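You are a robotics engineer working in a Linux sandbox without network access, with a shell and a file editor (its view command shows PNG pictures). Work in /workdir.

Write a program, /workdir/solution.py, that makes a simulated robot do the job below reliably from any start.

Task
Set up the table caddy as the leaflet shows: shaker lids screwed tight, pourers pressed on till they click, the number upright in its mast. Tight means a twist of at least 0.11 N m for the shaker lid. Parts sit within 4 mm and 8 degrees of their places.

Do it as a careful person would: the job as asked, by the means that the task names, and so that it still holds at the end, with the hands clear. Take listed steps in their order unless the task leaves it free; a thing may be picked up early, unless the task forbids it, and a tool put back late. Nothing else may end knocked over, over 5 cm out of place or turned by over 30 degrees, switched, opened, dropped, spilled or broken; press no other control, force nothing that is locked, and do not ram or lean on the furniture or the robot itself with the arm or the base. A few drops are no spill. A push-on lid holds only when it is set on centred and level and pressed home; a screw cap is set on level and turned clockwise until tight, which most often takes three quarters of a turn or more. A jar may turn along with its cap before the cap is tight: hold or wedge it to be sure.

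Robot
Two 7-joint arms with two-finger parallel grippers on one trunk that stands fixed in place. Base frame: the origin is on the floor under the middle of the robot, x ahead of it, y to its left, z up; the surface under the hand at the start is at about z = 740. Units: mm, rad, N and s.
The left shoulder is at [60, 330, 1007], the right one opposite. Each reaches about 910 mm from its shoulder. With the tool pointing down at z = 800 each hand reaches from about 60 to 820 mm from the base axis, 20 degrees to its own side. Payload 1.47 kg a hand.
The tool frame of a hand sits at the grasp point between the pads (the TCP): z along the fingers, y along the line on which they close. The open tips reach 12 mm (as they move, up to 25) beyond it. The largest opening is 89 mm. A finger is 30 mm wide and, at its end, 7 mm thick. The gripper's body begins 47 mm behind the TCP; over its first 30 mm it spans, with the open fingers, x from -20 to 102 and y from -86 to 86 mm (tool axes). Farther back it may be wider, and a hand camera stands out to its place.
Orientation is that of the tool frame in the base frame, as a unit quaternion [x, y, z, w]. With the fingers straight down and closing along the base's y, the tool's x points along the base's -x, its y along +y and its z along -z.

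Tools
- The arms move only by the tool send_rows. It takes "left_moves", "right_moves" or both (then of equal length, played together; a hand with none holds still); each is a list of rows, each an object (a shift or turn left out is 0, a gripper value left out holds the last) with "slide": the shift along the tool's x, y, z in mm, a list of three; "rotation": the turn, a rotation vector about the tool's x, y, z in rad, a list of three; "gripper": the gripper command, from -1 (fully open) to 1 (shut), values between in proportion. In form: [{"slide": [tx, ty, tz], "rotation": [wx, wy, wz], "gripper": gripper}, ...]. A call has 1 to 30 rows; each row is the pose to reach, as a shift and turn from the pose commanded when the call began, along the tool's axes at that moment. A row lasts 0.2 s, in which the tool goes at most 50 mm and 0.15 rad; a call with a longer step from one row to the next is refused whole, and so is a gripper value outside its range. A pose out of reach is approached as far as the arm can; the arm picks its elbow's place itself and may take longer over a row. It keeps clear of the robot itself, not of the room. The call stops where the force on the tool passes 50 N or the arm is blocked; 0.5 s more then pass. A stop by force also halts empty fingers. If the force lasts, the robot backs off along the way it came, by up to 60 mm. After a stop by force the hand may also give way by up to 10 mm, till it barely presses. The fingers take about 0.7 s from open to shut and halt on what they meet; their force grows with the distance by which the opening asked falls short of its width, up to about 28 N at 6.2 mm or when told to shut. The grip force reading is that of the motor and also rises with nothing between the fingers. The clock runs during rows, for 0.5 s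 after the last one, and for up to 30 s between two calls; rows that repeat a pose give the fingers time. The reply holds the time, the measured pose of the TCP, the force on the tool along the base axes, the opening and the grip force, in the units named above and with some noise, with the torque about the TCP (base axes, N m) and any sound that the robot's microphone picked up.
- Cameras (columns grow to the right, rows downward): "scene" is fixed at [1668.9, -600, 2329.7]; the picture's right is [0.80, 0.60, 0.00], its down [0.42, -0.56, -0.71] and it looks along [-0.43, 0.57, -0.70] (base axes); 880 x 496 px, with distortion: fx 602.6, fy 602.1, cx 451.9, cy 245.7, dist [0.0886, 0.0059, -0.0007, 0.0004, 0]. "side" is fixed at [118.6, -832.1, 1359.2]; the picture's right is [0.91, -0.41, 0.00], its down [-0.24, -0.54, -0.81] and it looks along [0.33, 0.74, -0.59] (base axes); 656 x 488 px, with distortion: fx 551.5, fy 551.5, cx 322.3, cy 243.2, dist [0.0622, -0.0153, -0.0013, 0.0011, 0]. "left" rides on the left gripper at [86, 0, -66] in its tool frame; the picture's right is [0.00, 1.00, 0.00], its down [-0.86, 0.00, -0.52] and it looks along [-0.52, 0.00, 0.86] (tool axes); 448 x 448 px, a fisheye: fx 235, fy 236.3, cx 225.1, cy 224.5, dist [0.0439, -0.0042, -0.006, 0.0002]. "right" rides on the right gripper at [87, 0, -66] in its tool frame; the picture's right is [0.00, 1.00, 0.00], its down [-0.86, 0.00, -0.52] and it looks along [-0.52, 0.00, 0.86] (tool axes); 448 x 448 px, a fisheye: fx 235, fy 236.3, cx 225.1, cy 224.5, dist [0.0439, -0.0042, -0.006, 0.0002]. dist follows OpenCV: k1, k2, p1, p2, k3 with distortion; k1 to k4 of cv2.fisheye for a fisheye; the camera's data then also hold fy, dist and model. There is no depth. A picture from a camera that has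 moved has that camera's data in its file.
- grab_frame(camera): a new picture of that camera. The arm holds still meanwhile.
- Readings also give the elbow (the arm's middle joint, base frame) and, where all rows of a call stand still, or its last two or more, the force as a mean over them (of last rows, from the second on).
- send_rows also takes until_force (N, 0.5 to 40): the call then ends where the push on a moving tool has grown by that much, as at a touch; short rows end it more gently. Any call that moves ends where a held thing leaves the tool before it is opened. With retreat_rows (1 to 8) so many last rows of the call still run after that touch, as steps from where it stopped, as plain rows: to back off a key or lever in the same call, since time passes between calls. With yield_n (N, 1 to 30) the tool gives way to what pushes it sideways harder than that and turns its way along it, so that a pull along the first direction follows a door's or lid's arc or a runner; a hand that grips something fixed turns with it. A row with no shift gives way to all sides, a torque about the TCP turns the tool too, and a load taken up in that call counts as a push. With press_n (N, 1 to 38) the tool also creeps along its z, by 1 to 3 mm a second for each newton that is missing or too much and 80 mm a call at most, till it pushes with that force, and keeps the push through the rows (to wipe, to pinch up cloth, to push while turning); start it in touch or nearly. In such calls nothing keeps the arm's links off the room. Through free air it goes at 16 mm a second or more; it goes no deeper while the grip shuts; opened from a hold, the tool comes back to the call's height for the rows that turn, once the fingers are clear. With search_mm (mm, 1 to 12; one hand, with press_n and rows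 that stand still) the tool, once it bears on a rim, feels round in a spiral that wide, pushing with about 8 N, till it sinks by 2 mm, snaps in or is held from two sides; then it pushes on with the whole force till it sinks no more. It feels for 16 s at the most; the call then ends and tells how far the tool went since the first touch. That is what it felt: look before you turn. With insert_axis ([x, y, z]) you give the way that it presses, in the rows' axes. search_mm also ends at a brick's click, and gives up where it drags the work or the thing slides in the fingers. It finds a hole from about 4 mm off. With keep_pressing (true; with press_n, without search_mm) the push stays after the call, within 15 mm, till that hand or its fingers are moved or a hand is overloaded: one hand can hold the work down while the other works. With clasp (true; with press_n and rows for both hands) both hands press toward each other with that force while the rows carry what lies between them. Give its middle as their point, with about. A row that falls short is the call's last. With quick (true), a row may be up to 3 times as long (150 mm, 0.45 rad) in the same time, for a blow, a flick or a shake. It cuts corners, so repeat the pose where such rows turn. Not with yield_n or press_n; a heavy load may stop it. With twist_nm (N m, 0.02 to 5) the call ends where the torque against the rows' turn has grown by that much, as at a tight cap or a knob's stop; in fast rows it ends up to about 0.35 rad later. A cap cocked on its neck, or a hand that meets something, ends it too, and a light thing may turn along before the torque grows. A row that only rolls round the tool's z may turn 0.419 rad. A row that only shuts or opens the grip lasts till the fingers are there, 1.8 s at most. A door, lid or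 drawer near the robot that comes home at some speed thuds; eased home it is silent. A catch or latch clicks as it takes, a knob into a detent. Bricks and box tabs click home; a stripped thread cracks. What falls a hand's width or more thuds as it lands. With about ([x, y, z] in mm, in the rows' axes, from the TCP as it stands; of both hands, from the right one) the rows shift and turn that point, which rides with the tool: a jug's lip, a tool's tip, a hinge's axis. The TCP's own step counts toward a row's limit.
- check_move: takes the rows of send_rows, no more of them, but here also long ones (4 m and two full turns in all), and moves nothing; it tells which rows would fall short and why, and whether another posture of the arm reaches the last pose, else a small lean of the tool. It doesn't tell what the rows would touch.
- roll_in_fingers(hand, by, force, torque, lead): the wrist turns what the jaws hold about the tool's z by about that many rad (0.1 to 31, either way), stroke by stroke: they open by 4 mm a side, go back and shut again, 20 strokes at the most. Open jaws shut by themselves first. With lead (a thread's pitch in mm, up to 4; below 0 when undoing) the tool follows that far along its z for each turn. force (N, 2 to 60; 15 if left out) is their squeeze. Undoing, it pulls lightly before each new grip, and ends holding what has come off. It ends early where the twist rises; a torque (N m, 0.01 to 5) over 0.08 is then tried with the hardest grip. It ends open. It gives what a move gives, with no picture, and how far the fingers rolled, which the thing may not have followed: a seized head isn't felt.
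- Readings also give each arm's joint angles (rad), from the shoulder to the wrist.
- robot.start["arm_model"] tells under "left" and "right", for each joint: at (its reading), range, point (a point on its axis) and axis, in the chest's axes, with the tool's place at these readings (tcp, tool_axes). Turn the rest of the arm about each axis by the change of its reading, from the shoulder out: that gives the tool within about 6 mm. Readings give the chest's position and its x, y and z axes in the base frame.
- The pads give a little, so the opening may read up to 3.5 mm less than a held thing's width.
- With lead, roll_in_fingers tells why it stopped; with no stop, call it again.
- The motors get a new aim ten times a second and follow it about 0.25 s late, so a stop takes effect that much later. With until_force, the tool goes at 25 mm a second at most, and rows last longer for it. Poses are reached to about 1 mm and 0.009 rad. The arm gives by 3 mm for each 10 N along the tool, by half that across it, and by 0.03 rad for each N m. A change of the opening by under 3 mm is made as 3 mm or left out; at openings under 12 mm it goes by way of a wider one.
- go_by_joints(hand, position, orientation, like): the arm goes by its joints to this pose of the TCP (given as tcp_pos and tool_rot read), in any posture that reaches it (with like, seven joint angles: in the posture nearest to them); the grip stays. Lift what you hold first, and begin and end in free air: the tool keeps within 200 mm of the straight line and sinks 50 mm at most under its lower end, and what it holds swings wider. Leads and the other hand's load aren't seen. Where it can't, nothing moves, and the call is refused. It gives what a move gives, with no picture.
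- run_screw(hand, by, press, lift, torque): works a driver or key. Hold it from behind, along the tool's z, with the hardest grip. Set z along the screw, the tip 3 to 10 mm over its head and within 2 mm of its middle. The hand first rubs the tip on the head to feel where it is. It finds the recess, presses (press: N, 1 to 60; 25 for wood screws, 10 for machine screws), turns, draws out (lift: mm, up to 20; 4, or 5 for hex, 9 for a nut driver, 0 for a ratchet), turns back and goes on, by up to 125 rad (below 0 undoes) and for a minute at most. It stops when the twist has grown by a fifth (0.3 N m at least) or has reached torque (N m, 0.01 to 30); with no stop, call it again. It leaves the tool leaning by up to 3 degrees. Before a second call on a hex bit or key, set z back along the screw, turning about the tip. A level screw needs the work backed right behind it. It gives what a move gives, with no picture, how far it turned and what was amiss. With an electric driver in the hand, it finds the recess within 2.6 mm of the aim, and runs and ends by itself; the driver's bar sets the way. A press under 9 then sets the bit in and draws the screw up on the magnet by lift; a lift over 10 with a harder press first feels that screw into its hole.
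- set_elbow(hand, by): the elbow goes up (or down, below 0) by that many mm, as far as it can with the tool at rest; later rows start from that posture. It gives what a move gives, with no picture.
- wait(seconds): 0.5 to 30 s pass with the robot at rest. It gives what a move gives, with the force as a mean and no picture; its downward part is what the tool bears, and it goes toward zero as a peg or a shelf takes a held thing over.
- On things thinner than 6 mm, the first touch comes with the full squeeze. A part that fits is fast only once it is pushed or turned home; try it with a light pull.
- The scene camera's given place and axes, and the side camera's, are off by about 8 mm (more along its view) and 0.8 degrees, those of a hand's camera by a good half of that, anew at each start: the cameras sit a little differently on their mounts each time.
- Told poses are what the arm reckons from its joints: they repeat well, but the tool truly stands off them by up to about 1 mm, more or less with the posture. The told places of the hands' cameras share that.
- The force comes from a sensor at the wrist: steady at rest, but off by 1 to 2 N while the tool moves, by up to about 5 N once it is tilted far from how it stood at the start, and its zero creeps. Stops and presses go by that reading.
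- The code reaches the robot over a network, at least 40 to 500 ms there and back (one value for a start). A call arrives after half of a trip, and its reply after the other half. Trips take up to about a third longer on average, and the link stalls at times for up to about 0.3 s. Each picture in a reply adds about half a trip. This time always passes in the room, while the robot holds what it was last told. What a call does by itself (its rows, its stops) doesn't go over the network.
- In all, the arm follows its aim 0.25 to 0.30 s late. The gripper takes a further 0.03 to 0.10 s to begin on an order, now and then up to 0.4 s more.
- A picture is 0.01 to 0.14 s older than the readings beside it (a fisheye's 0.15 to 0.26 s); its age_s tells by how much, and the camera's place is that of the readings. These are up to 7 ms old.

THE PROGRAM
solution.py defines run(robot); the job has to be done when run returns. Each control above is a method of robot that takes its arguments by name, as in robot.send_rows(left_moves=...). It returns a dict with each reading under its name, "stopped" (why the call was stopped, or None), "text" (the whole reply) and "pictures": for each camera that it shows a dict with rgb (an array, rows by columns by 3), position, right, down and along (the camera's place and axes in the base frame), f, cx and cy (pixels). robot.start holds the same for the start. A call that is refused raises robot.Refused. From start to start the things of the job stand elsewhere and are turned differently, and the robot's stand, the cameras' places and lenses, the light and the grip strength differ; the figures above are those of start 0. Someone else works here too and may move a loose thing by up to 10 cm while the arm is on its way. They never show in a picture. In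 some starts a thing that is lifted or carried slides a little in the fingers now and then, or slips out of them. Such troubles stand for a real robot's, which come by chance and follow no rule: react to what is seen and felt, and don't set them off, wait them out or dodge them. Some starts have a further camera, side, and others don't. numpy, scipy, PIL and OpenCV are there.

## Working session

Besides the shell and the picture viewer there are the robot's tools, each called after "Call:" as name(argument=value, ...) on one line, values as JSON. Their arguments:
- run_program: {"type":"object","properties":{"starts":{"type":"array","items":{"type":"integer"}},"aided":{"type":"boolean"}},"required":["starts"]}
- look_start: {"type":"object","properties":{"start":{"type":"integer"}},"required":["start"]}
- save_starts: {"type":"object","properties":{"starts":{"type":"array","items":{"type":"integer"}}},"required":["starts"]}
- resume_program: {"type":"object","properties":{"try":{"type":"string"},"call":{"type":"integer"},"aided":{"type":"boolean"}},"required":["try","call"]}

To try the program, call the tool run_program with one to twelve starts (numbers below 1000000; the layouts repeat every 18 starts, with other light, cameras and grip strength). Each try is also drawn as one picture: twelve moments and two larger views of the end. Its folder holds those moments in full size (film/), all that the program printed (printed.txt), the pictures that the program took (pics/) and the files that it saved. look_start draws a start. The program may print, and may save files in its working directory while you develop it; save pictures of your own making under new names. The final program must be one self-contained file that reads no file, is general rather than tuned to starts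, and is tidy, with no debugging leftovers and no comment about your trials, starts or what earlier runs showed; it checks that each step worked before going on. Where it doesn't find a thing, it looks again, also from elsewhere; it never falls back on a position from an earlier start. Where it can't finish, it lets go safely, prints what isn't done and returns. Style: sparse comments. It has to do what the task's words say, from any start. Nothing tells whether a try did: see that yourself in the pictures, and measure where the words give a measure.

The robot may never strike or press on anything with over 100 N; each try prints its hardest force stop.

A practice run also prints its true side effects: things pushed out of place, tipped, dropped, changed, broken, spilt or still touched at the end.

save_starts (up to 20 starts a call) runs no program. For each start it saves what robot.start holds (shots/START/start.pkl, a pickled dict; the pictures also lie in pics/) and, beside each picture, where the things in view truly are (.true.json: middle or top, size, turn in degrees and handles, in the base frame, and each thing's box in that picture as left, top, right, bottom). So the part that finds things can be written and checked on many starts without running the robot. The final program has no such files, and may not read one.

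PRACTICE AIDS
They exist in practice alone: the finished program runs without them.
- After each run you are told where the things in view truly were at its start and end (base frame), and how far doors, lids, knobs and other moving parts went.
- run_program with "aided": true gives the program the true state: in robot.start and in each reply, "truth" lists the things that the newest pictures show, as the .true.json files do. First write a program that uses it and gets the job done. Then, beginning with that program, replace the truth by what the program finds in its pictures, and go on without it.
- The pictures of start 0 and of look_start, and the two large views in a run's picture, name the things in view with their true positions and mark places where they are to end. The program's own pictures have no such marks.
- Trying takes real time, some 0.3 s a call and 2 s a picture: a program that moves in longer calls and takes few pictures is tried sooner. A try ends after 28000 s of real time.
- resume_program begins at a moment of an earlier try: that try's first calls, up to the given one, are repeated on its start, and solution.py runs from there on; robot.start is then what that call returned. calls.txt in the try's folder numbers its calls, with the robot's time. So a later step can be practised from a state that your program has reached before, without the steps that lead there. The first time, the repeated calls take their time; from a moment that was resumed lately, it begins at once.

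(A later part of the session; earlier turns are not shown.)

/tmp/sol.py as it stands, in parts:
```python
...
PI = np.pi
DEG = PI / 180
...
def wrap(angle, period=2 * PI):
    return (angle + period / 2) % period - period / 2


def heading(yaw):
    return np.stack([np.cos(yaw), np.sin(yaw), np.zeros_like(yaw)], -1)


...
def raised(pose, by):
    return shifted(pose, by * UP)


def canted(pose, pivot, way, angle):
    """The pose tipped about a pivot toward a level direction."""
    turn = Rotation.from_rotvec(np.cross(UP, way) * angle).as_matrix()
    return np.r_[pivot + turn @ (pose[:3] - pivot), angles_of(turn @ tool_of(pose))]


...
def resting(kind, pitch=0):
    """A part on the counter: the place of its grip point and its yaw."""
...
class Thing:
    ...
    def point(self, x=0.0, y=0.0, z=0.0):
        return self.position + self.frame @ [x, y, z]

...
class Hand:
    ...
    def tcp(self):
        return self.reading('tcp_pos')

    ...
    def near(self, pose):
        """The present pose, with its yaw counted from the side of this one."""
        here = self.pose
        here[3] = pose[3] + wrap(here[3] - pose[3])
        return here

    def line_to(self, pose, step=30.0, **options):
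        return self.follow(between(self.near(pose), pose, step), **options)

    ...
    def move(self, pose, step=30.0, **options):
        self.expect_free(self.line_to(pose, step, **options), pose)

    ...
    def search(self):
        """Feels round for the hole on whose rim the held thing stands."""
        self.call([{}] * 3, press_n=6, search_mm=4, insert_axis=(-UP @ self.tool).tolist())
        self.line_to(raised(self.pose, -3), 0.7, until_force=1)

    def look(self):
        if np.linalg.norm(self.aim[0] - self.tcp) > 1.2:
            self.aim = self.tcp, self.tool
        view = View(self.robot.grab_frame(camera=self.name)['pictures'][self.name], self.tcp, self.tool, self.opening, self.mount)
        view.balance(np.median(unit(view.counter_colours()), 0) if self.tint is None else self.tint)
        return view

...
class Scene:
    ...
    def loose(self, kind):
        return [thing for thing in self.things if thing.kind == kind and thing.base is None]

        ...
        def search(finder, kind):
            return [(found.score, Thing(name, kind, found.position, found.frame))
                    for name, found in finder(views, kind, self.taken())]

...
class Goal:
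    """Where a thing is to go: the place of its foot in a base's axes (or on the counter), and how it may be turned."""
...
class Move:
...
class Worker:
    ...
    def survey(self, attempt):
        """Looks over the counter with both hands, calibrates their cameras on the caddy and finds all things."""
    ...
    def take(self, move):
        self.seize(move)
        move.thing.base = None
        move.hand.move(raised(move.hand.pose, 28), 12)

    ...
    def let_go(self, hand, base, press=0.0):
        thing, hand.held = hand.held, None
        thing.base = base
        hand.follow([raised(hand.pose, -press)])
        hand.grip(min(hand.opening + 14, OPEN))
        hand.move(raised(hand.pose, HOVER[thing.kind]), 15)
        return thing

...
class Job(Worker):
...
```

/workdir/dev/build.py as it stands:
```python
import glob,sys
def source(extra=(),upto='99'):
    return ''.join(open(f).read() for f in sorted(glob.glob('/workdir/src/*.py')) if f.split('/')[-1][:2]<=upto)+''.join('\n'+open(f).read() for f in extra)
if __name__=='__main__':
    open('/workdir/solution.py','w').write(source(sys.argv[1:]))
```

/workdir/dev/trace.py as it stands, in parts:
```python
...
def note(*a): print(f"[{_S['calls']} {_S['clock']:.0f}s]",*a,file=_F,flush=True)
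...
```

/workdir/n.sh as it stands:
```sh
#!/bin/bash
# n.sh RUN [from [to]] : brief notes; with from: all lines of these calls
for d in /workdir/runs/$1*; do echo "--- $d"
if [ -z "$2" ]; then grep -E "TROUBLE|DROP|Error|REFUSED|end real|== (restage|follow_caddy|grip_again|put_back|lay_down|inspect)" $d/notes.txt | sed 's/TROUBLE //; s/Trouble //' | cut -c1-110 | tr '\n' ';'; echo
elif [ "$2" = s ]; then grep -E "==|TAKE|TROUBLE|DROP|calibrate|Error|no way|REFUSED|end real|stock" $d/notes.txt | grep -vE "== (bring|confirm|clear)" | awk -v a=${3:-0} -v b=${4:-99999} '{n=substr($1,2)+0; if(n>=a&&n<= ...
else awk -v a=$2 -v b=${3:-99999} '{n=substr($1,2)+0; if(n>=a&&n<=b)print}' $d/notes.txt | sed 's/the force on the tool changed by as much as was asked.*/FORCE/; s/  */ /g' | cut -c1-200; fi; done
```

View /workdir/v/a.png

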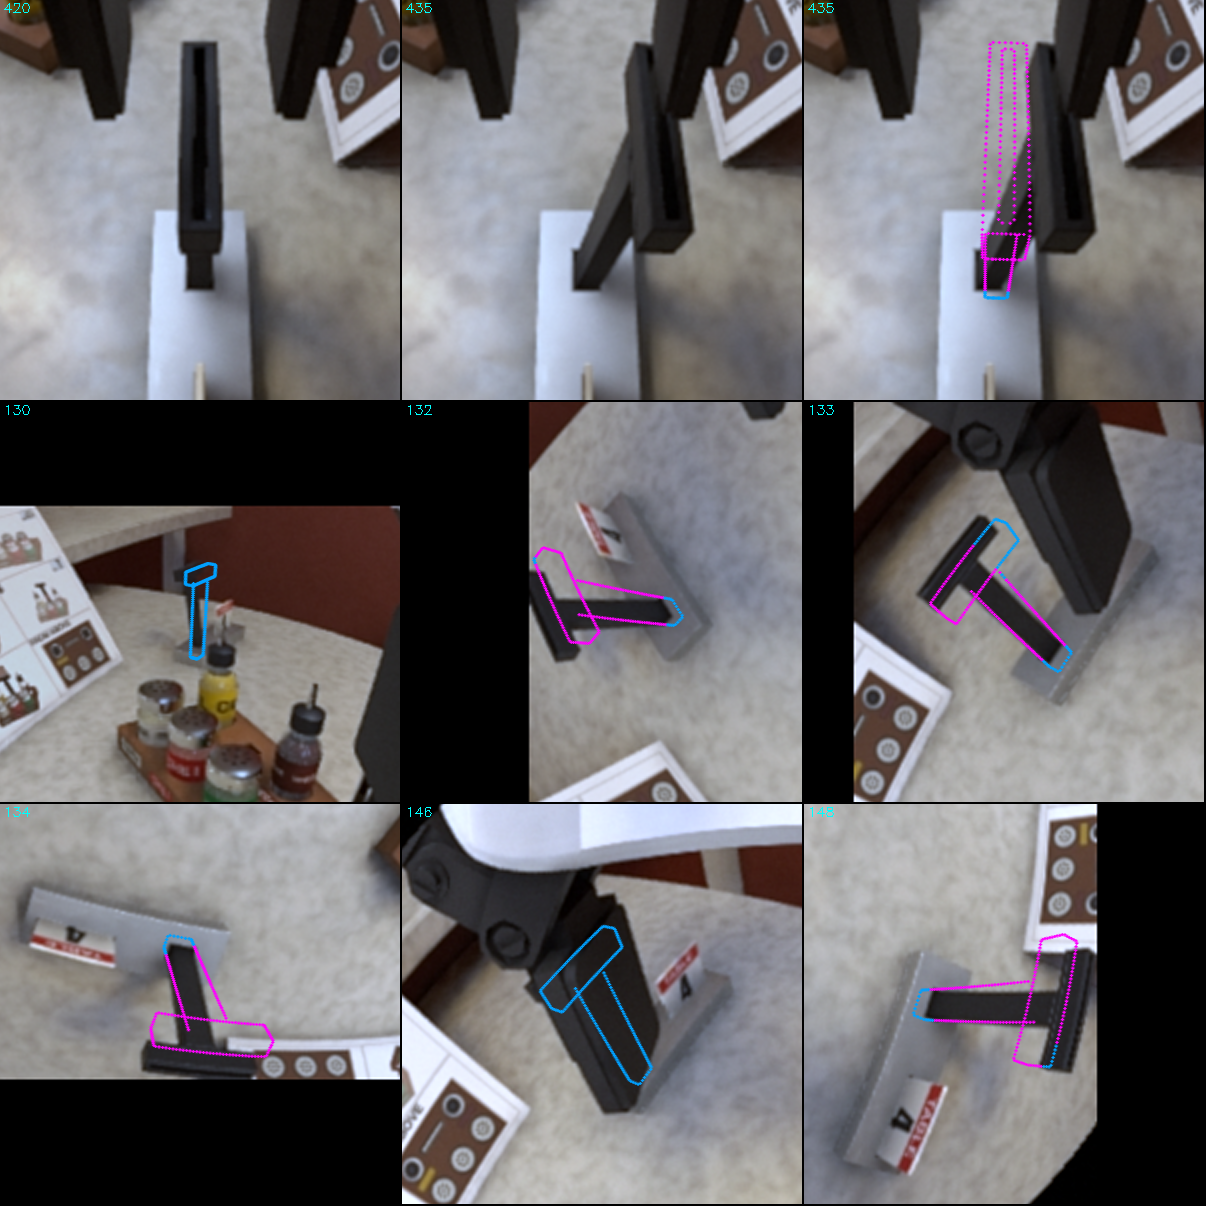

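```bash
cd /workdir && ./n.sh 044_start169 s 130 1000 | cut -c1-110 | uniq -f2 -c | head -60; ./n.sh 044_start174 s 470 1100 | grep -v stock | cut -c1-110;  grep -h 'stock' runs/044_start174/notes.txt | grep -o '^\[[0-9]* \|pourer[^ ]*' | tr '\n' ' '
```

```text
      1 --- /workdir/runs/044_start169
      1 [135 240s] TROUBLE Trouble the herbs slipped out of the hand
      1 [195 322s] stock [] caddy(555,10) shelf(1232,14) cabinet(202,-906) leaflet(808,30) holder(716,-299) chili*(572
      1 [195 322s] == seat_jar herbs
      2 [195 322s] == restage herbs 
      1 [195 322s] == shift_clear herbs
      1 [195 322s] == push_clear herbs
      1 [209 385s] TROUBLE Trouble no grasp takes the herbs to its place
      1 [270 468s] stock [] caddy(555,10) shelf(1232,14) cabinet(202,-906) leaflet(808,30) holder(715,-299) chili*(572
      1 [270 468s] == seat_jar herbs
      1 [270 468s] == restage herbs 
      1 [273 502s] TAKE herbs left cost 5.2 yaw -34 lean -28 set -90
      1 [285 523s] == put_down left  
      1 [294 541s] TAKE herbs left cost 1.5 yaw -10 lean 0 set -10
      1 [317 580s] == screw_lid cheese
      1 [322 589s] TAKE lid right cost 1.0 yaw 20 lean 0 set 10
      1 [329 602s] TROUBLE Lost the lid is not where it was
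      1 [395 695s] stock [] caddy(555,10) shelf(1232,14) cabinet(202,-906) leaflet(808,30) holder(716,-299) chili*(572
      1 [395 695s] == screw_lid cheese
      1 [395 695s] TAKE lid right cost 1.1 yaw 10 lean 8 set 10
      1 [416 755s] == tighten right 
      1 [449 844s] == draw_tight right    
      1 [462 863s] == screw_lid chili
      1 [468 874s] TAKE lid left cost 2.4 yaw -120 lean 0 set 10
      1 [490 912s] == tighten left 
      1 [519 986s] == draw_tight left    
      1 [538 1013s] == screw_lid herbs
      1 [543 1021s] TAKE lid right cost 5.8 yaw 40 lean 32 set 0
      1 [566 1065s] == tighten right 
     11 [599 1145s] == draw_tight right    
      1 [846 1524s] TROUBLE Trouble the lid does not get tight
      1 [913 1620s] stock [] caddy(556,16) shelf(1232,14) cabinet(202,-906) leaflet(808,30) holder(716,-299) chili*(57
      1 [913 1620s] == screw_lid herbs
      1 [913 1620s] == grip_again 
      1 [916 1648s] TAKE lid left cost 3.1 yaw 0 lean 0 set 0
      1 [928 1665s] == tighten left 
      1 [937 1686s] == draw_tight left    
      1 [948 1702s] == seat_jar oil
      1 [948 1702s] TAKE oil left cost 1.8 yaw -30 lean 16 set -110
      1 [972 1743s] == seat_jar vinegar
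      1 [972 1743s] TAKE vinegar left cost 2.4 yaw -10 lean 24 set 50
      1 [996 1785s] == press_pourer oil
--- /workdir/runs/044_start174
[481 998s] TROUBLE Trouble the pourer slipped out of the hand
[542 1094s] == press_pourer oil
[542 1094s] == restage pourer 
[542 1094s] TAKE pourer right cost 0.5 yaw 306 lean 0 set 60
[553 1133s] == put_down right  
[560 1145s] TROUBLE Trouble the pourer slipped out of the hand
[627 1252s] == press_pourer oil
[627 1252s] == restage pourer 
[630 1275s] TAKE pourer left cost 1.5 yaw 48 lean 32 set 240
[642 1296s] == put_down left  
[656 1324s] TAKE pourer left cost 1.6 yaw 60 lean 48 set 80
[686 1375s] == press_home pourer
[716 1433s] == press_pourer vinegar
[716 1433s] == restage pourer 
[716 1433s] TAKE pourer right cost 0.9 yaw 59 lean 16 set 260
[728 1456s] == put_down right  
[739 1477s] TAKE pourer right cost 1.5 yaw 260 lean 48 set -70
[745 1485s] TROUBLE Lost the pourer is not where it was
[811 1592s] == press_pourer vinegar
[811 1592s] == restage pourer 
[811 1592s] TAKE pourer right cost 0.3 yaw 260 lean 16 set -100
[821 1630s] == put_down right  
[828 1644s] TAKE pourer right cost 1.5 yaw 260 lean 48 set -70
[834 1652s] TROUBLE Lost the pourer is not where it was
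[902 1757s] == press_pourer vinegar
[902 1757s] == restage pourer 
[902 1757s] TAKE pourer right cost 0.3 yaw 260 lean 16 set -100
[913 1794s] == put_down right  
[920 1808s] TAKE pourer right cost 1.5 yaw 260 lean 48 set -70
[926 1816s] TROUBLE Lost the pourer is not where it was
[993 1922s] == press_pourer vinegar
[993 1922s] == restage pourer 
[993 1922s] TAKE pourer right cost 0.3 yaw 260 lean 16 set -100
[1003 1957s] == put_down right  
[1010 1971s] TAKE pourer right cost 1.5 yaw 260 lean 48 set -70
[1016 1980s] TROUBLE Lost the pourer is not where it was
[1082 2086s] == press_pourer vinegar
[1082 2086s] == restage pourer 
[1082 2086s] TAKE pourer right cost 0.3 yaw 259 lean 16 set -100
[1092 2121s] == put_down right  
[1099 2135s] TAKE pourer right cost 1.5 yaw 260 lean 48 set -70
[67  pourer/90(389,-201) pourer/90(650,-529) [542  pourer/90(650,-530) pourer/116(363,31) [627  pourer/116(364,31) pourer/116(656,-455) [811  pourer*(613,-64) pourer/116(638,-494) [902  pourer*(613,-64) pourer/116(637,-494) [993  pourer*(613,-64) pourer/116(638,-494) [1082  pourer*(613,-64) pourer/116(638,-493) 
```

```bash
cd /workdir && ./n.sh 044_start174 722 746 | grep -v "fit\|look\|'off'" | cut -c1-130; echo; ./n.sh 044_start174 818 828 | grep -v "fit\|look\|'off'" | cut -c1-130; echo;  ./n.sh 044_start174 1088 1099 | grep -v "fit\|look\|'off'" | cut -c1-130; ./n.sh 044_start169 560 660 | grep -v "fit\|look" | sed 's/ j .*FORCE/ FORCE/; s/ j [-0-9. ]*//' | cut -c1-130
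```

```text
--- /workdir/runs/044_start174
[722 1446s] > r 8 {'until_force': 12} [ 653.1 -460.2 819.7] 59.4 16.2 F [-0.2, -0.2, 0.2] Tz -0.03 w 48.9 j -0.5 0.6 0.2 1.7 0.2 0
[724 1449s] > r 3 [ 653.9 -458.4 807.6] 58.4 16.2 F [-0.1, -0.2, 0.0] Tz -0.04 w 48.9 j -0.5 0.6 0.2 1.7 0.2 0.8 -1.5 
[725 1452s] > r 10 {'until_force': 8} [ 653.9 -459. 769.4] 58.4 16.2 F [-0.1, -0.2, 0.1] Tz -0.04 w 48.9 j -0.5 0.7 0.2 1.7 0.2 0.
[727 1454s] > r 1 {'g': 1} [ 654. -459. 769.5] 58.4 16.2 F [0.0, 0.0, 0.2] Tz -0.04 w 29.6 j -0.5 0.7 0.2 1.7 0.2 0.7 -1.5 
[728 1456s] > r 5 [ 654.1 -458.9 797.4] 58.4 16.2 F [0.0, -0.1, 0.0] Tz -0.03 w 29.6 j -0.5 0.6 0.2 1.7 0.2 0.7 -1.5 
[728 1456s] == put_down right 
[729 1457s] > r 3 [ 653.9 -458.6 810. ] 58.4 16.2 F [-0.1, 0.0, -0.2] Tz -0.03 w 29.6 j -0.5 0.6 0.2 1.7 0.2 0.8 -1.5 
[735 1468s] > r 5 {'until_force': 12} [ 635.7 -502.5 796.1] -100.0 -9.9 F [0.0, 0.0, -0.1] Tz -0.02 w 29.6 j -0.5 0.7 0.1 1.6 0.1 
[736 1472s] > r 16 {'until_force': 3} [ 635.8 -502.7 767.3] -100.0 -9.9 F [-0.3, 0.1, 0.4] Tz -0.04 w 29.6 j -0.4 0.7 0.1 1.6 0.1 
[737 1474s] > r 3 [ 635.9 -502.7 767.3] -100.0 -9.9 F [-0.7, 0.4, 2.5] Tz -0.05 w 29.6 j -0.4 0.7 0.1 1.6 0.1 0.8 1.3 
[738 1475s] > r 1 {'g': 0.02} [ 636.1 -502.6 766. ] -99.9 -9.8 F [0.4, 0.2, 2.3] Tz -0.03 w 43.7 j -0.4 0.7 0.1 1.6 0.1 0.8 1.3 
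[739 1477s] > r 6 [ 636.1 -502.2 815.8] -99.9 -9.9 F [0.0, 0.1, 0.0] Tz -0.03 w 43.7 j -0.4 0.6 0.1 1.6 0.1 0.9 1.3 
[739 1477s] TAKE pourer right cost 1.5 yaw 260 lean 48 set -70
[740 1478s] > r 1 {'g': -0.1} [ 636.1 -502.3 815.7] -99.9 -9.9 F [0.1, 0.0, 0.0] Tz -0.03 w 48.4 j -0.4 0.6 0.1 1.6 0.1 0.9 1.3 
[741 1480s] > r 3 [ 635.8 -502.3 828.3] -99.9 -9.9 F [0.1, 0.1, 0.1] Tz -0.02 w 48.4 j -0.4 0.6 0.1 1.6 0.1 1.0 1.3 
[744 1485s] > r 5 {'until_force': 12} [ 637.7 -491. 819. ] -100.1 47.9 F [-0.3, 0.3, -0.2] Tz 0.01 w 48.4 j 0.4 0.8 -0.5 1.6 -0.5 
[745 1485s] TROUBLE Lost the pourer is not where it was
[745 1485s] == clear
[746 1488s] > r 6 [ 637.4 -491.3 864.2] -100.0 48.0 F [-0.2, 0.5, -0.2] Tz 0.0 w 48.4 j 0.4 0.7 -0.5 1.6 -0.5 1.1 2.0 

--- /workdir/runs/044_start174
[818 1625s] > r 10 {'until_force': 8} [ 638.9 -488.6 769.5] -99.9 16.1 F [-0.2, 0.4, 0.0] Tz -0.02 w 48.4 j -0.0 0.7 -0.2 1.7 -0.2
[820 1628s] > r 1 {'g': 1} [ 638.9 -488.6 769.5] -100.0 16.1 F [-0.2, 0.4, 0.2] Tz -0.02 w 29.6 j -0.0 0.7 -0.2 1.7 -0.2 0.8 1.7 
[821 1630s] > r 5 [ 638.9 -488.2 797.6] -99.9 16.1 F [-0.3, 0.5, 0.0] Tz -0.01 w 29.6 j -0.0 0.6 -0.2 1.7 -0.2 0.8 1.7 
[821 1630s] == put_down right 
[822 1631s] > r 3 [ 638.6 -488.2 809.3] -100.0 16.1 F [-0.2, 0.5, -0.3] Tz -0.02 w 29.6 j -0.0 0.6 -0.2 1.7 -0.2 0.9 1.7 
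[824 1635s] > r 5 {'until_force': 12} [ 636.4 -501.4 796.2] -99.9 -9.6 F [0.0, 0.2, 0.1] Tz -0.03 w 29.6 j -0.4 0.7 0.1 1.6 0.1 0.
[825 1638s] > r 16 {'until_force': 3} [ 636.2 -501.5 767.2] -99.9 -9.6 F [-0.1, 0.4, 0.4] Tz -0.02 w 29.6 j -0.4 0.7 0.1 1.6 0.1 0
[826 1640s] > r 3 [ 636.2 -501.5 767.1] -99.9 -9.5 F [-0.6, 0.6, 2.7] Tz -0.05 w 29.6 j -0.4 0.7 0.1 1.6 0.1 0.8 1.3 
[827 1641s] > r 1 {'g': 0.02} [ 636.3 -502.2 765.7] -99.8 -9.9 F [0.7, -0.5, 2.4] Tz -0.01 w 43.7 j -0.4 0.7 0.1 1.6 0.1 0.8 1.3 
[828 1644s] > r 6 [ 636.2 -502.6 815.7] -99.9 -10.0 F [-0.1, 0.4, 0.2] Tz -0.04 w 43.7 j -0.4 0.6 0.1 1.6 0.1 0.9 1.3 
[828 1644s] TAKE pourer right cost 1.5 yaw 260 lean 48 set -70

--- /workdir/runs/044_start174
[1088 2114s] > r 3 [ 638.8 -487.6 806.9] -101.5 16.1 F [-0.7, -0.4, 0.5] Tz 0.01 w 48.4 j -0.0 0.6 -0.2 1.7 -0.2 0.9 1.7 
[1089 2117s] > r 10 {'until_force': 8} [ 639. -487.6 769.5] -101.5 16.1 F [-0.6, -0.5, 0.7] Tz 0.0 w 48.4 j -0.0 0.7 -0.2 1.7 -0.2
[1091 2119s] > r 1 {'g': 1} [ 639.1 -487.6 769.6] -101.5 16.1 F [-0.6, -0.6, 0.6] Tz 0.0 w 29.6 j -0.0 0.7 -0.2 1.7 -0.2 0.8 1.7 
[1092 2121s] > r 5 [ 638.9 -487.6 797.6] -101.5 16.1 F [-0.6, -0.5, 0.3] Tz -0.01 w 29.6 j -0.0 0.7 -0.2 1.7 -0.2 0.9 1.7 
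[1092 2121s] == put_down right 
[1093 2123s] > r 3 [ 638.8 -487.4 809.4] -101.5 16.1 F [-0.6, -0.5, 0.4] Tz -0.01 w 29.6 j -0.0 0.6 -0.2 1.7 -0.2 0.9 1.7 
[1095 2126s] > r 5 {'until_force': 12} [ 636. -502.2 796.4] -99.8 -9.9 F [-0.4, -0.6, 0.7] Tz -0.03 w 29.6 j -0.5 0.7 0.1 1.6 0.1 
[1096 2130s] > r 16 {'until_force': 3} [ 636.2 -502.6 767.1] -99.8 -9.9 F [-0.3, -0.5, 1.0] Tz -0.03 w 29.6 j -0.4 0.7 0.1 1.6 0.1
[1097 2132s] > r 3 [ 636.2 -502.6 767. ] -99.8 -9.9 F [-0.7, -0.5, 3.2] Tz -0.04 w 29.6 j -0.4 0.7 0.1 1.6 0.1 0.8 1.3 
[1098 2133s] > r 1 {'g': 0.02} [ 635.9 -502.4 766.1] -99.8 -9.9 F [0.3, -1.1, 2.5] Tz -0.01 w 43.7 j -0.4 0.7 0.1 1.6 0.1 0.8 1.3 
[1099 2135s] > r 6 [ 635.3 -501.9 816.2] -99.8 -9.9 F [-0.4, -0.5, 0.5] Tz -0.03 w 43.7 j -0.4 0.6 0.1 1.6 0.1 0.9 1.3 
[1099 2135s] TAKE pourer right cost 1.5 yaw 260 lean 48 set -70
--- /workdir/runs/044_start169
[560 1053s] > r 0 {'off': 0.4} [645.4 -94.9 909. ] 18.9 31.7 F [-0.1, -1.1, 0.3] Tz 0.09 w 46.8
[561 1055s] > r 0 {'off': 0.7} [545.9 -1.8 899.3] 8.6 31.7 F [0.0, -0.8, 0.1] Tz 0.06 w 46.8
[562 1056s] > r 0 {'off': 0.2} [467. 72.9 896.2] 0.2 31.6 F [0.1, -0.9, 0.1] Tz 0.08 w 46.8
[563 1058s] > r 6 {'until_force': 12} [466.7 73. 880.8] 0.3 31.6 F [0.3, -0.8, 0.0] Tz 0.07 w 46.8
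[564 1058s] HELD 215 lid v 82 0.69 0.69 0.68 0.69 0.70 0.22 0.28 d [ 0.4 -0.4 1.5] 
[565 1061s] > r 6 [506.9 72.2 859.4] 0.3 31.9 F [0.4, -0.8, -0.2] Tz 0.06 w 46.8
[566 1065s] > r 17 {'until_force': 4} [506.8 72.7 845.1] 0.1 32.0 F [0.6, -0.9, 0.4] Tz 0.08 w 46.8 FORCE
[566 1065s] == tighten right 
[567 1066s] > r 3 {'g': 1} [507.2 73.1 845.2] 0.2 31.7 F [-0.1, -1.5, 3.3] Tz 0.05 w 46.8
[568 1069s] > r 12 {'twist_nm': 0.1} [510.9 79.5 844.4] -69.5 31.9 F [-0.5, -0.2, 4.9] Tz 0.01 w 46.8
[569 1071s] > r 1 {'g': -0.34} [511. 79.4 844.4] -69.6 31.7 F [0.3, -1.1, 0.3] Tz 0.01 w 60.1
[570 1074s] > r 13 [506.6 72.4 843.9] 0.1 31.7 F [0.5, -1.1, 0.0] Tz 0.09 w 60.1
[571 1076s] > r 3 {'g': 1} [507.1 72.7 844.4] 0.0 31.8 F [-0.5, -1.8, 4.5] Tz 0.05 w 46.8
[572 1079s] > r 12 {'twist_nm': 0.1} [511.7 78.8 843.4] -69.9 31.6 F [0.7, -0.1, 4.9] Tz -0.01 w 46.8
[572 1079s] twist -0.103
[573 1081s] > r 1 {'g': -0.34} [511.6 78.8 843.3] -70.0 31.7 F [0.5, -1.2, 0.4] Tz -0.01 w 60.1
[574 1084s] > r 13 [506.7 72.2 843.3] 0.2 31.6 F [0.8, -0.7, 0.1] Tz 0.07 w 60.1
[575 1086s] > r 3 {'g': 1} [506.7 73.1 843.6] 0.2 31.7 F [-0.7, -2.0, 5.0] Tz 0.06 w 46.8
[576 1089s] > r 12 {'twist_nm': 0.1} [510.9 79.1 842.9] -69.6 31.6 F [0.0, 0.4, 4.7] Tz 0.04 w 46.8
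[576 1089s] twist -0.028
[577 1091s] > r 1 {'g': -0.34} [510.7 79.1 842.8] -69.9 31.7 F [0.5, -1.1, 0.5] Tz 0.0 w 60.1
[578 1094s] > r 13 [506.8 72.4 843.1] -0.0 31.5 F [0.6, -1.1, 0.1] Tz 0.09 w 60.1
[579 1096s] > r 3 {'g': 1} [506.8 72.9 843.1] -0.1 31.6 F [-0.8, -1.9, 4.8] Tz 0.04 w 46.8
[580 1099s] > r 12 {'twist_nm': 0.1} [511. 79. 842.2] -69.8 31.8 F [-0.6, -0.4, 4.8] Tz 0.06 w 46.8
[580 1099s] twist -0.024
[581 1101s] > r 1 {'g': -0.34} [511. 79. 842.2] -69.8 31.8 F [0.4, -1.3, 0.3] Tz 0.01 w 59.5
[582 1104s] > r 13 [506.4 72.7 841.8] -0.0 31.8 F [0.4, -0.9, 0.1] Tz 0.07 w 60.1
[583 1106s] > r 3 {'g': 1} [506.4 72.9 841.8] -0.0 31.8 F [-0.5, -2.1, 3.4] Tz 0.08 w 46.8
[584 1109s] > r 12 {'twist_nm': 0.1} [511. 79.5 840.9] -69.9 31.6 F [0.3, 0.1, 5.5] Tz 0.02 w 46.8
[584 1109s] twist -0.050
[585 1111s] > r 1 {'g': -0.34} [511. 79.4 840.8] -69.9 31.6 F [0.3, -1.0, 0.4] Tz 0.02 w 59.5
[586 1114s] > r 13 [506.9 72.6 840.7] 0.1 31.7 F [0.4, -0.9, 0.2] Tz 0.08 w 59.5
[587 1116s] > r 3 {'g': 1} [507. 72.8 840.9] -0.1 31.7 F [-1.2, -2.6, 4.8] Tz 0.08 w 46.5
[588 1119s] > r 12 {'twist_nm': 0.1} [511.1 78.9 840.2] -70.0 31.7 F [-0.5, -0.9, 5.1] Tz 0.02 w 46.5
[588 1119s] twist -0.054
[589 1121s] > r 1 {'g': -0.34} [511. 78.9 840.1] -70.1 31.7 F [0.2, -1.3, 0.5] Tz 0.03 w 59.5
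[590 1124s] > r 13 [506.6 72.4 840.3] 0.0 31.7 F [0.5, -0.9, 0.7] Tz 0.08 w 59.5
[591 1126s] > r 3 {'g': 1} [506.6 72.9 840.2] 0.0 31.7 F [-1.1, -2.5, 5.2] Tz 0.08 w 45.9
[592 1129s] > r 12 {'twist_nm': 0.1} [511. 78.9 839.9] -69.8 31.8 F [-0.3, 0.2, 4.4] Tz 0.03 w 45.9
[592 1129s] twist -0.047
[593 1131s] > r 1 {'g': -0.34} [511. 78.9 839.9] -69.8 31.8 F [0.0, -1.2, 0.7] Tz 0.04 w 59.2
[594 1134s] > r 13 [506.7 72.5 839.7] -0.0 31.6 F [0.6, -1.1, 0.5] Tz 0.09 w 59.5
[595 1136s] > r 3 {'g': 1} [506.7 73. 839.9] -0.0 31.6 F [-0.9, -2.4, 5.6] Tz 0.06 w 46.5
[596 1139s] > r 12 {'twist_nm': 0.1} [509.6 78.6 839.1] -64.4 31.8 F [-0.3, -1.0, 1.1] Tz 0.02 w 46.5the torque grew by the amount
[597 1140s] > r 1 {'g': -0.34} [510. 78.8 839. ] -64.4 31.8 F [0.5, -1.1, 0.4] Tz 0.0 w 59.5
[598 1143s] > r 11 [507. 73.9 838.9] -9.8 32.3 F [0.5, -0.9, 0.5] Tz 0.06 w 59.5
[599 1145s] > r 3 {'g': 1} [507.2 73.9 839. ] -9.8 32.3 F [-0.4, 0.2, 2.4] Tz 0.04 w 46.8
[599 1145s] == draw_tight right 
[600 1147s] > r 3 [510.6 78.4 840.1] -9.7 30.8 F [0.8, -0.4, 3.0] Tz 0.06 w 46.8
[601 1148s] > r 3 [513. 83. 841.1] -9.8 29.4 F [-1.0, -2.3, 5.2] Tz 0.07 w 46.8
[602 1149s] > r 3 [514. 84.9 841.3] -9.7 29.0 F [-2.6, -4.2, 6.6] Tz 0.09 w 46.8
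[603 1151s] > r 3 [515.2 87.3 841.5] -9.7 28.5 F [-2.3, -4.1, 6.5] Tz 0.07 w 46.8
[604 1152s] > r 3 [515.2 87.2 841.5] -9.6 28.5 F [-2.3, -3.8, 5.0] Tz 0.11 w 46.8
[605 1154s] > r 3 [515. 87.8 841.4] -12.1 28.9 F [-1.2, -3.6, 3.3] Tz 0.14 w 46.8
[605 1154s] twist 0.101
[606 1155s] > r 3 [514.5 87.7 841.2] -15.5 29.6 F [-1.9, -4.7, 5.2] Tz 0.17 w 46.8
[606 1155s] twist 0.141
[607 1156s] > r 3 [515.1 88.7 841.1] -18.5 30.0 F [-2.4, -3.9, 3.9] Tz 0.17 w 46.8
[607 1156s] twist 0.148
[608 1158s] > r 3 [514.9 88.7 841. ] -21.3 30.5 F [-1.6, -3.5, 2.9] Tz 0.2 w 46.8
[608 1158s] twist 0.166
[609 1159s] > r 3 [515.1 89.3 841. ] -24.8 31.2 F [-3.2, -5.2, 5.8] Tz 0.16 w 46.8
[609 1159s] twist 0.150
[610 1161s] > r 3 [514.7 89.4 840.9] -27.6 31.7 F [-0.9, -4.0, 3.5] Tz 0.18 w 46.8
[610 1161s] twist 0.135
[611 1162s] > r 3 [514.7 90.6 840.9] -30.5 32.5 F [-2.1, -4.1, 4.0] Tz 0.16 w 46.8
[611 1162s] twist 0.139
[612 1163s] > r 3 [515. 92.5 840.5] -33.4 32.8 F [-0.7, -1.5, 1.2] Tz 0.17 w 46.8
[612 1163s] twist 0.134
[613 1165s] > r 3 [515.9 93.6 840.4] -36.5 33.2 F [-1.5, -1.5, 2.7] Tz 0.13 w 46.8
[613 1165s] twist 0.107
[614 1166s] > r 3 [515.8 93.7 840.1] -39.6 33.9 F [-2.7, -3.7, 3.8] Tz 0.17 w 46.8
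[614 1166s] twist 0.156
[615 1168s] > r 3 [516.4 94.8 840.1] -42.7 34.3 F [-1.3, -2.5, 3.5] Tz 0.21 w 46.8
[615 1168s] twist 0.178
[616 1170s] > r 8 [509.1 78. 839. ] -40.5 31.6 F [1.1, 1.6, 0.0] Tz 0.06 w 46.8
[617 1171s] > r 1 {'g': -0.34} [508.7 76.9 838.7] -40.6 31.9 F [0.5, -1.5, 0.5] Tz 0.07 w 60.1
[618 1174s] > r 8 [506.7 73.9 838.4] -9.7 31.9 F [0.2, -1.1, 0.7] Tz 0.09 w 60.1
[619 1175s] > r 3 {'g': 1} [507.2 75.9 839.9] -9.3 31.8 F [-0.4, 0.7, 3.3] Tz 0.09 w 46.8
[619 1175s] == draw_tight right 
[620 1177s] > r 3 [509.6 79.8 839.8] -9.8 30.9 F [-0.1, 1.6, 2.3] Tz 0.11 w 46.8
[621 1178s] > r 3 [512.5 84.6 840.8] -9.7 29.7 F [-2.2, -1.2, 5.9] Tz 0.08 w 46.8
[622 1179s] > r 3 [513.5 87.1 841.1] -9.8 29.1 F [-2.1, -1.9, 6.7] Tz 0.01 w 46.8
[623 1181s] > r 3 [514.6 89.3 841.4] -9.5 28.2 F [-2.8, -2.9, 7.0] Tz -0.04 w 46.8
[624 1182s] > r 3 [514.6 89.6 841.4] -9.4 28.2 F [-2.5, -2.9, 5.6] Tz 0.05 w 46.8
[625 1184s] > r 3 [513.7 90.3 841.5] -12.2 28.8 F [-2.7, -2.5, 4.1] Tz 0.15 w 46.8
[625 1184s] twist 0.101
[626 1185s] > r 3 [513.1 90.9 841.3] -15.5 29.5 F [-1.2, -3.0, 4.2] Tz 0.13 w 46.8
[626 1185s] twist 0.074
[627 1186s] > r 3 [513.3 91.9 841.4] -18.4 30.0 F [-3.1, -3.3, 5.2] Tz 0.11 w 46.8
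[627 1186s] twist 0.063
[628 1188s] > r 3 [513.6 92.2 841.1] -21.4 30.6 F [-1.5, -2.1, 4.5] Tz 0.07 w 46.8
[628 1188s] twist -0.002
[629 1189s] > r 3 [513.6 93.1 840.9] -24.8 31.2 F [-0.4, -3.8, 2.2] Tz 0.05 w 46.8
[629 1189s] twist -0.019
[630 1191s] > r 3 [513.7 93.6 840.8] -27.7 31.9 F [-1.6, -4.1, 4.0] Tz 0.09 w 46.8
[630 1191s] twist 0.036
[631 1192s] > r 3 [514. 94.4 841. ] -30.7 32.4 F [-1.9, -4.6, 3.9] Tz 0.15 w 46.8
[631 1192s] twist 0.096
[632 1193s] > r 3 [513.8 95. 840.7] -33.7 32.6 F [-1.6, -4.1, 4.0] Tz 0.14 w 46.8
[632 1193s] twist 0.079
[633 1195s] > r 3 [513.5 96.2 840.5] -36.9 33.6 F [-1.7, -3.4, 3.6] Tz 0.09 w 46.8
[633 1195s] twist 0.037
[634 1196s] > r 3 [514. 97.1 840.5] -39.6 34.0 F [-2.0, -3.6, 3.7] Tz 0.13 w 46.8
[634 1196s] twist 0.071
[635 1198s] > r 3 [514.2 97.4 840.5] -42.9 34.5 F [-2.3, -3.0, 3.5] Tz 0.07 w 46.8
[635 1198s] twist 0.018
[636 1200s] > r 8 [508.9 80.1 840.6] -40.6 31.6 F [1.5, 2.9, 2.4] Tz 0.09 w 46.8
[637 1202s] > r 1 {'g': -0.34} [508.8 80. 840.5] -40.6 31.6 F [0.2, -1.2, 0.6] Tz 0.07 w 60.1
[638 1204s] > r 8 [507.4 74.1 838.2] -9.7 32.3 F [0.6, -0.7, 1.0] Tz 0.09 w 60.1
[639 1206s] > r 3 {'g': 1} [507.3 75.7 839.9] -9.5 32.1 F [0.7, 1.7, 2.2] Tz 0.09 w 46.8
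[639 1206s] == draw_tight right 
[640 1208s] > r 3 [509.1 79.6 839.1] -9.6 31.0 F [0.8, 1.5, 1.3] Tz 0.12 w 46.8
[641 1209s] > r 3 [512.7 84.2 839.1] -9.8 29.7 F [-0.8, -1.3, 4.9] Tz 0.09 w 46.8
[642 1210s] > r 3 [514.2 87.2 839.6] -9.7 28.8 F [-2.1, -1.7, 5.7] Tz 0.03 w 46.8
[643 1212s] > r 3 [515. 89.3 840. ] -9.7 28.3 F [-1.6, -2.5, 6.9] Tz 0.03 w 46.8
[644 1213s] > r 3 [515.1 89.5 840. ] -9.7 28.2 F [-1.6, -2.6, 5.5] Tz 0.04 w 46.8
[645 1214s] > r 3 [515. 90.4 840.2] -12.2 28.8 F [-1.3, -1.5, 4.1] Tz 0.07 w 46.8
[645 1214s] twist 0.002
[646 1216s] > r 3 [514.9 91.4 840.3] -15.7 29.4 F [-2.2, -2.8, 5.7] Tz 0.06 w 46.8
[646 1216s] twist -0.018
[647 1217s] > r 3 [514.8 91.9 840.2] -18.5 30.0 F [-0.9, -2.0, 4.4] Tz 0.06 w 46.8
[647 1217s] twist -0.012
[648 1219s] > r 3 [515.2 92.1 839.9] -21.3 30.5 F [-2.5, -3.8, 5.3] Tz 0.1 w 46.5
[648 1219s] twist 0.047
[649 1220s] > r 3 [515.3 92.1 839.8] -24.6 31.0 F [-1.7, -3.0, 4.5] Tz 0.1 w 46.5
[649 1220s] twist 0.023
[650 1222s] > r 3 [515.4 92.9 839.8] -27.7 31.7 F [-2.6, -4.2, 5.0] Tz 0.08 w 46.5
[650 1222s] twist 0.019
[651 1223s] > r 3 [515. 93.3 839.7] -30.8 32.3 F [-2.2, -4.3, 3.2] Tz 0.05 w 46.5
[651 1223s] twist -0.012
[652 1224s] > r 3 [515.1 93.8 839.5] -33.9 32.8 F [-2.1, -4.5, 4.8] Tz 0.06 w 46.5
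[652 1224s] twist 0.001
[653 1226s] > r 3 [515.3 94.4 839.6] -37.2 33.7 F [-2.4, -4.5, 4.7] Tz 0.04 w 46.5
[653 1226s] twist -0.021
[654 1227s] > r 3 [515.2 94.5 839.6] -39.9 34.0 F [-0.7, -3.5, 2.2] Tz 0.02 w 46.5
[654 1227s] twist -0.055
[655 1228s] > r 3 [515.7 95.2 839.1] -43.0 34.8 F [-2.8, -4.9, 4.4] Tz 0.05 w 46.5
[655 1228s] twist 0.004
[656 1231s] > r 8 [508.7 79.1 840. ] -40.5 31.7 F [1.0, 1.5, 3.2] Tz 0.09 w 46.5
[657 1232s] > r 1 {'g': -0.34} [509.5 77. 837.7] -40.5 32.1 F [0.9, -0.9, 0.1] Tz 0.03 w 59.5
[658 1235s] > r 9 [507.1 72.7 838.1] 0.2 32.2 F [0.4, -0.4, 0.5] Tz 0.09 w 59.5
[659 1236s] > r 3 {'g': 1} [507.1 74.8 839.7] 0.4 32.1 F [0.0, 0.3, 5.4] Tz 0.11 w 47.1
[660 1238s] > r 12 {'twist_nm': 0.1} [507.5 78.7 839.9] -29.3 31.9 F [0.7, -0.8, 0.6] Tz 0.04 w 47.1the torque grew by the amount 
```

```bash
cd /workdir; python3 - <<'EOF'
import re,glob
for f in sorted(glob.glob('runs/04[0134]_start*/notes.txt')):
    out=[];cur=None;lean=None
    for l in open(f):
        if 'TAKE lid' in l: lean=re.search(r'lean (-?\d+)',l).group(1)
        if '== draw_tight' in l: cur=[]; out.append((lean,cur))
        elif '==' in l or 'twist_nm' in l: cur=None
        elif ' twist ' in l and cur is not None: cur.append(round(float(l.split()[-1])*100))
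    if out: print(f[5:17],' | '.join(f"L{a}:"+','.join(map(str,b)) for a,b in out[:5]))
EOF
```

```text
040_start138 L-8:4,-6,7,9,8,9,14,12,14,3,5 | L-8:14,20 | L-16:8,8,8,11,12,10,11,19 | L16:13,16,18
040_start139 L8:9,11,14,15,19 | L0:11,16,17,19 | L0:4,10,7,5,7,5,9,7,0,22
040_start140 L0:5,6,8,9,10,9,6,11,6,3,12 | L0:14,16,12,16,28 | L0:14,15,19 | L-8:-8,-1,-4,9,11,15,17,16,38
040_start143 L-8:-1,-12,1,11,12,14,16,26 | L0:14,16,11,14,20 | L0:7,11,13,13,15,20
040_start144 L-8:14,14,17,19 | L8:2,3,6,4,3,6,3,16,18,30 | L-16:16,17,33
040_start145 L0:15,17,19 | L0:10,9,10,7,9,8,8,7,2,3,31 | L-8:16,17,18,19
041_start147 L16:-4,-1,-3,8,12,10,18 | L-8:14,16,19 | L-8:8,10,11,11,11,8,10,9,5,4,9 | L-8:10,22
041_start151 L0:-2,-3,-1,0,8,4,12,15,18 | L0:-3,3,5,10,12,15,19 | L32:10,14,16,16,17,17,17,17,15,18
043_start166 L0:12,15,13,17,19 | L0:18 | L-8:5,7,11,17,18,16,25
043_start167 L0:0,8,6,7,11,13,10,0,3,14,40 | L-8:16,17,20 | L-8:9,12,15,17,20
043_start168 L0:8,6,4,4,3,3,4,2,3,3,8 | L0:13,21 | L0:13,14,17,19 | L-8:13,15,18,17,18,18
043_start170 L16:6,4,7,7,7,7,6,10,4,8,10 | L16:4,3,7,6,6,4,5,8,7,6,7 | L16:2,4,3,2,4,5,4,5,5,6,6 | L16:3,2,3,3,5,3,4,5,6,5,6 | L16:4,3,4,4,3,4,5,5,5,4,6
043_start171 L0:6,16,18,19 | L0:3,4,5,2,3,2,4,-1,5,5,23 | L16:-3,-3,-2,-4,-1,-1,-1,12,15,15,14 | L16:9,21
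043_start172 L0:15,16,18,19 | L-8:5,7,9,8,6,6,7,5,4,22 | L0:5,6,8,4,1,2,1,8,6,23
043_start173 L8:12,14,11,9,14,15,16,19 | L8:12,15,14,12,16,10,14,16,13,6,7 | L8:10,32 | L24:15,16,19
044_start162 L-8:9,10,11,15,12,16,14,18,26 | L-16:14,20 | L8:15,16,18
044_start163 L0:8,8,10,10,11,10,10,22 | L0:8,12,15,15,14,23 | L-8:6,8,6,7,7,11,8,3,6,4,16 | L-8:15,18,14,14,32
044_start164 L0:20 | L0:10,12,19 | L8:14,14,14,19
044_start165 L16:4,3,5,5,5,7,6,6,7,5,7 | L16:8,6,8,10,6,7,6,5,8,10,17 | L16:11,28 | L-8:5,6,10,12,12,13,25 | L-8:-5,4,7,11,12,12,12,17,21
044_start169 L8:14,16,19 | L0:-3,1,0,3,13,14,15,16,36 | L32:10,14,15,17,15,14,14,13,11,16,18 | L32:10,7,6,0,-2,4,10,8,4,7,2 | L32:0,-2,-1,5,2,2,-1,0,-2,-6,0
044_start174 L-8:-1,2,5,12,14,15,19 | L-16:5,6,5,6,6,7,6,6,7,6,7 | L-16:3,4,5,5,2,4,4,4,5,6,5 | L-16:13,15,16,19 | L24:10,11,17,13,12,16,16,15,20
044_start177 L-8:13,17,17,18,19 | L-8:-2,5,11,14,13,18,16,20 | L-16:14,16,15,19
044_start178 L0:14,13,18,16,15,16,19 | L0:12,14,12,16,15,18,21 | L-8:18,20
```

```bash
cd /workdir && cat > /tmp/e2.py <<'EOF'
def _run(robot):
    job=Job(robot); job.survey(0); sc=job.scene
    p=min(sc.loose('pourer'),key=lambda t:np.linalg.norm(t.position[:2]-(520,-300)))
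    R=job.hands[1]
    def truth():
        R.look(); t=min((t for t in _S['truth'] if t['name']=='pourer'),key=lambda t:np.linalg.norm(np.array(t['centre'])-p.position)); return t
    def cycle(lean,pitch,off,press):
        job.take(Move(0,p,R,p.yaw+(PI if abs(wrap(p.yaw+0.3))>PI/2 else 0),lean*DEG*(-1 if abs(wrap(p.yaw+0.3))>PI/2 else 1),0))
        g=Goal(home[pitch],pitch=pitch); pose=g.pose(R.hold,R.pose[3])
        sign=np.sign(heading(pose[3])@p.frame[:,2])
        pose=canted(pose,g.place+12*heading(p.yaw),heading(p.yaw),off*DEG)[:5]; pose[3]=R.near(pose)[3]
        R.move(raised(pose,30)); R.line_to(raised(pose,-4),2.5,until_force=3); dz=R.tcp[2]-pose[2]; held=np.degrees(np.arccos(p.frame[2,2])); th=truth()['tilt']
        job.let_go(R,None,press); t=truth(); now=90 if t['tilt']<100 else 116
        grip=p.point(z=8); p.position,p.frame=resting('pourer',now)(np.r_[grip[:2]+(7*heading(p.yaw)[:2] if now>pitch else 0),p.yaw])
        note('RES',pitch,'off',off,'press',press,'dz %.1f model %.1f true held'%(dz,held),th,'->',t['tilt']); return now
    home={k:resting('pourer',k)(np.r_[p.point(z=8)[:2],p.yaw])[0] for k in (90,116)}
    now=90
    for off,press in (0,1.5),(-4,1.5),(4,1.5),(0,0),(-8,1.5),(-4,0),(4,0),(-2,1.5),(2,1.5):
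        try:
            if now==90: now=cycle(-8,116,0,1.5)
            now=cycle(16,90,off,press)
        except Trouble: break
EOF
python3 dev/build.py dev/trace.py /tmp/e2.py
```

```text
(no output)
```

Call:
run_program(starts=[174,8,4], aided=true)

```text
start 174: the program ran to its end; ended at 495 s after 267 calls; force stops 0; side effects: none; picture: runs/045_start174/film.png
truly, at the start (base frame, mm): table caddy middle [581.0, -135.0, 756.0], turned -84.0 degrees; cheese shaker middle [505.0, 233.0, 777.0], turned 123.0 degrees; chili shaker middle [607.0, 62.0, 777.0], turned 62.0 degrees; herb shaker middle [418.0, -51.0, 777.0], turned 113.0 degrees; oil cruet middle [526.0, 82.0, 793.0], turned 47.0 degrees; vinegar cruet middle [433.0, 54.0, 793.0], turned -69.0 degrees; number mast middle [539.0, -298.0, 815.0], turned -94.0 degrees; table number card middle [534.0, -383.0, 776.0], turned -94.0 degrees; shaker lid middle [420.0, -286.0, 749.0], turned 84.0 degrees; shaker lid middle [481.0, -526.0, 749.0], turned 39.0 degrees; shaker lid middle [378.0, -364.0, 749.0], turned -144.0 degrees; pourer middle [638.0, -512.0, 755.0], turned 126.0 degrees; pourer middle [405.0, -187.0, 755.0], turned 39.0 degrees; caddy leaflet middle [788.0, -87.0, 873.0], turned -88.0 degrees; number holder middle [536.0, -343.0, 751.0], turned -94.0 degrees
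truly, at the end (base frame, mm): table caddy middle [581.0, -135.0, 756.0], turned -84.0 degrees; cheese shaker middle [505.0, 233.0, 777.0], turned 123.0 degrees; chili shaker middle [607.0, 62.0, 777.0], turned 62.0 degrees; herb shaker middle [418.0, -51.0, 777.0], turned 113.0 degrees; oil cruet middle [526.0, 82.0, 793.0], turned 47.0 degrees; vinegar cruet middle [433.0, 54.0, 793.0], turned -69.0 degrees; number mast middle [539.0, -298.0, 815.0], turned -94.0 degrees; table number card middle [534.0, -383.0, 776.0], turned -94.0 degrees; shaker lid middle [420.0, -286.0, 749.0], turned 84.0 degrees; shaker lid middle [481.0, -526.0, 749.0], turned 39.0 degrees; shaker lid middle [378.0, -364.0, 749.0], turned -144.0 degrees; pourer middle [638.0, -512.0, 755.0], turned 126.0 degrees; pourer middle [402.0, -186.0, 755.0], turned -45.0 degrees; number holder middle [536.0, -343.0, 751.0], turned -94.0 degrees; portion collar middle [440.0, 445.0, 746.0], turned -90.0 degrees; portion collar middle [440.0, 380.0, 746.0], turned -90.0 degrees

start 8: the program ran to its end; ended at 491 s after 302 calls; force stops 0; side effects: none; picture: runs/045_start8/film.png
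truly, at the start (base frame, mm): table caddy middle [644.0, 13.0, 756.0], turned -176.0 degrees; cheese shaker middle [494.0, 170.0, 777.0], turned 57.0 degrees; chili shaker middle [741.0, 277.0, 777.0], turned -10.0 degrees; herb shaker middle [595.0, 196.0, 777.0], turned 107.0 degrees; oil cruet middle [564.0, 320.0, 793.0], turned -176.0 degrees; vinegar cruet middle [760.0, 164.0, 793.0], turned 6.0 degrees; number mast middle [738.0, -148.0, 815.0], turned -110.0 degrees; table number card middle [708.0, -227.0, 776.0], turned -110.0 degrees; shaker lid middle [557.0, -333.0, 749.0], turned 17.0 degrees; shaker lid middle [669.0, -414.0, 749.0], turned -80.0 degrees; shaker lid middle [470.0, -65.0, 749.0], turned 7.0 degrees; pourer middle [521.0, -448.0, 755.0], turned 137.0 degrees; pourer middle [569.0, -165.0, 755.0], turned 63.0 degrees; pump knob middle [640.0, 435.0, 751.0], turned -90.0 degrees
truly, at the end (base frame, mm): table caddy middle [644.0, 13.0, 756.0], turned -176.0 degrees; cheese shaker middle [494.0, 170.0, 777.0], turned 57.0 degrees; chili shaker middle [741.0, 277.0, 777.0], turned -10.0 degrees; herb shaker middle [595.0, 196.0, 777.0], turned 107.0 degrees; oil cruet middle [564.0, 320.0, 793.0], turned -176.0 degrees; vinegar cruet middle [760.0, 164.0, 793.0], turned 6.0 degrees; number mast middle [738.0, -148.0, 815.0], turned -110.0 degrees; table number card middle [708.0, -227.0, 776.0], turned -110.0 degrees; shaker lid middle [557.0, -333.0, 749.0], turned 17.0 degrees; shaker lid middle [669.0, -414.0, 749.0], turned -80.0 degrees; shaker lid middle [470.0, -65.0, 749.0], turned 7.0 degrees; pourer middle [521.0, -448.0, 755.0], turned 137.0 degrees; pourer middle [576.0, -170.0, 755.0], turned -28.0 degrees; number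 holder middle [722.0, -190.0, 751.0], turned -110.0 degrees; portion collar middle [540.0, 480.0, 746.0], turned -90.0 degrees; caddy leaflet middle [905.0, 10.0, 873.0], turned -91.0 degrees

start 4: the program ran to its end; ended at 477 s after 318 calls; force stops 0; side effects: none; picture: runs/045_start4/film.png
truly, at the start (base frame, mm): table caddy middle [419.0, -40.0, 756.0], turned -150.0 degrees; cheese shaker middle [293.0, 213.0, 777.0], turned 8.0 degrees; chili shaker middle [376.0, 370.0, 777.0], turned -93.0 degrees; herb shaker middle [448.0, 259.0, 777.0], turned 90.0 degrees; oil cruet middle [361.0, 131.0, 793.0], turned -132.0 degrees; vinegar cruet middle [508.0, 146.0, 793.0], turned 117.0 degrees; number mast middle [430.0, -216.0, 815.0], turned -80.0 degrees; table number card middle [444.0, -300.0, 776.0], turned -80.0 degrees; shaker lid middle [300.0, -251.0, 749.0], turned 151.0 degrees; shaker lid middle [420.0, -445.0, 749.0], turned 55.0 degrees; shaker lid middle [630.0, -216.0, 749.0], turned -75.0 degrees; pourer middle [525.0, -316.0, 755.0], turned -115.0 degrees; pourer middle [303.0, -398.0, 755.0], turned -170.0 degrees; caddy leaflet middle [678.0, 62.0, 873.0], turned -88.0 degrees; number holder middle [437.0, -260.0, 751.0], turned -80.0 degrees
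truly, at the end (base frame, mm): table caddy middle [419.0, -40.0, 756.0], turned -150.0 degrees; cheese shaker middle [293.0, 213.0, 777.0], turned 8.0 degrees; chili shaker middle [376.0, 370.0, 777.0], turned -93.0 degrees; herb shaker middle [448.0, 259.0, 777.0], turned 90.0 degrees; oil cruet middle [361.0, 131.0, 793.0], turned -132.0 degrees; vinegar cruet middle [508.0, 146.0, 793.0], turned 117.0 degrees; number mast middle [430.0, -216.0, 815.0], turned -80.0 degrees; table number card middle [444.0, -300.0, 776.0], turned -80.0 degrees; shaker lid middle [300.0, -251.0, 749.0], turned 151.0 degrees; shaker lid middle [420.0, -445.0, 749.0], turned 55.0 degrees; shaker lid middle [630.0, -216.0, 749.0], turned -75.0 degrees; pourer middle [526.0, -320.0, 755.0], turned 155.0 degrees; pourer middle [303.0, -398.0, 755.0], turned -170.0 degrees; number holder middle [437.0, -260.0, 751.0], turned -80.0 degrees; portion collar middle [340.0, 480.0, 746.0], turned -90.0 degrees; portion collar middle [340.0, 545.0, 746.0], turned -90.0 degrees
```

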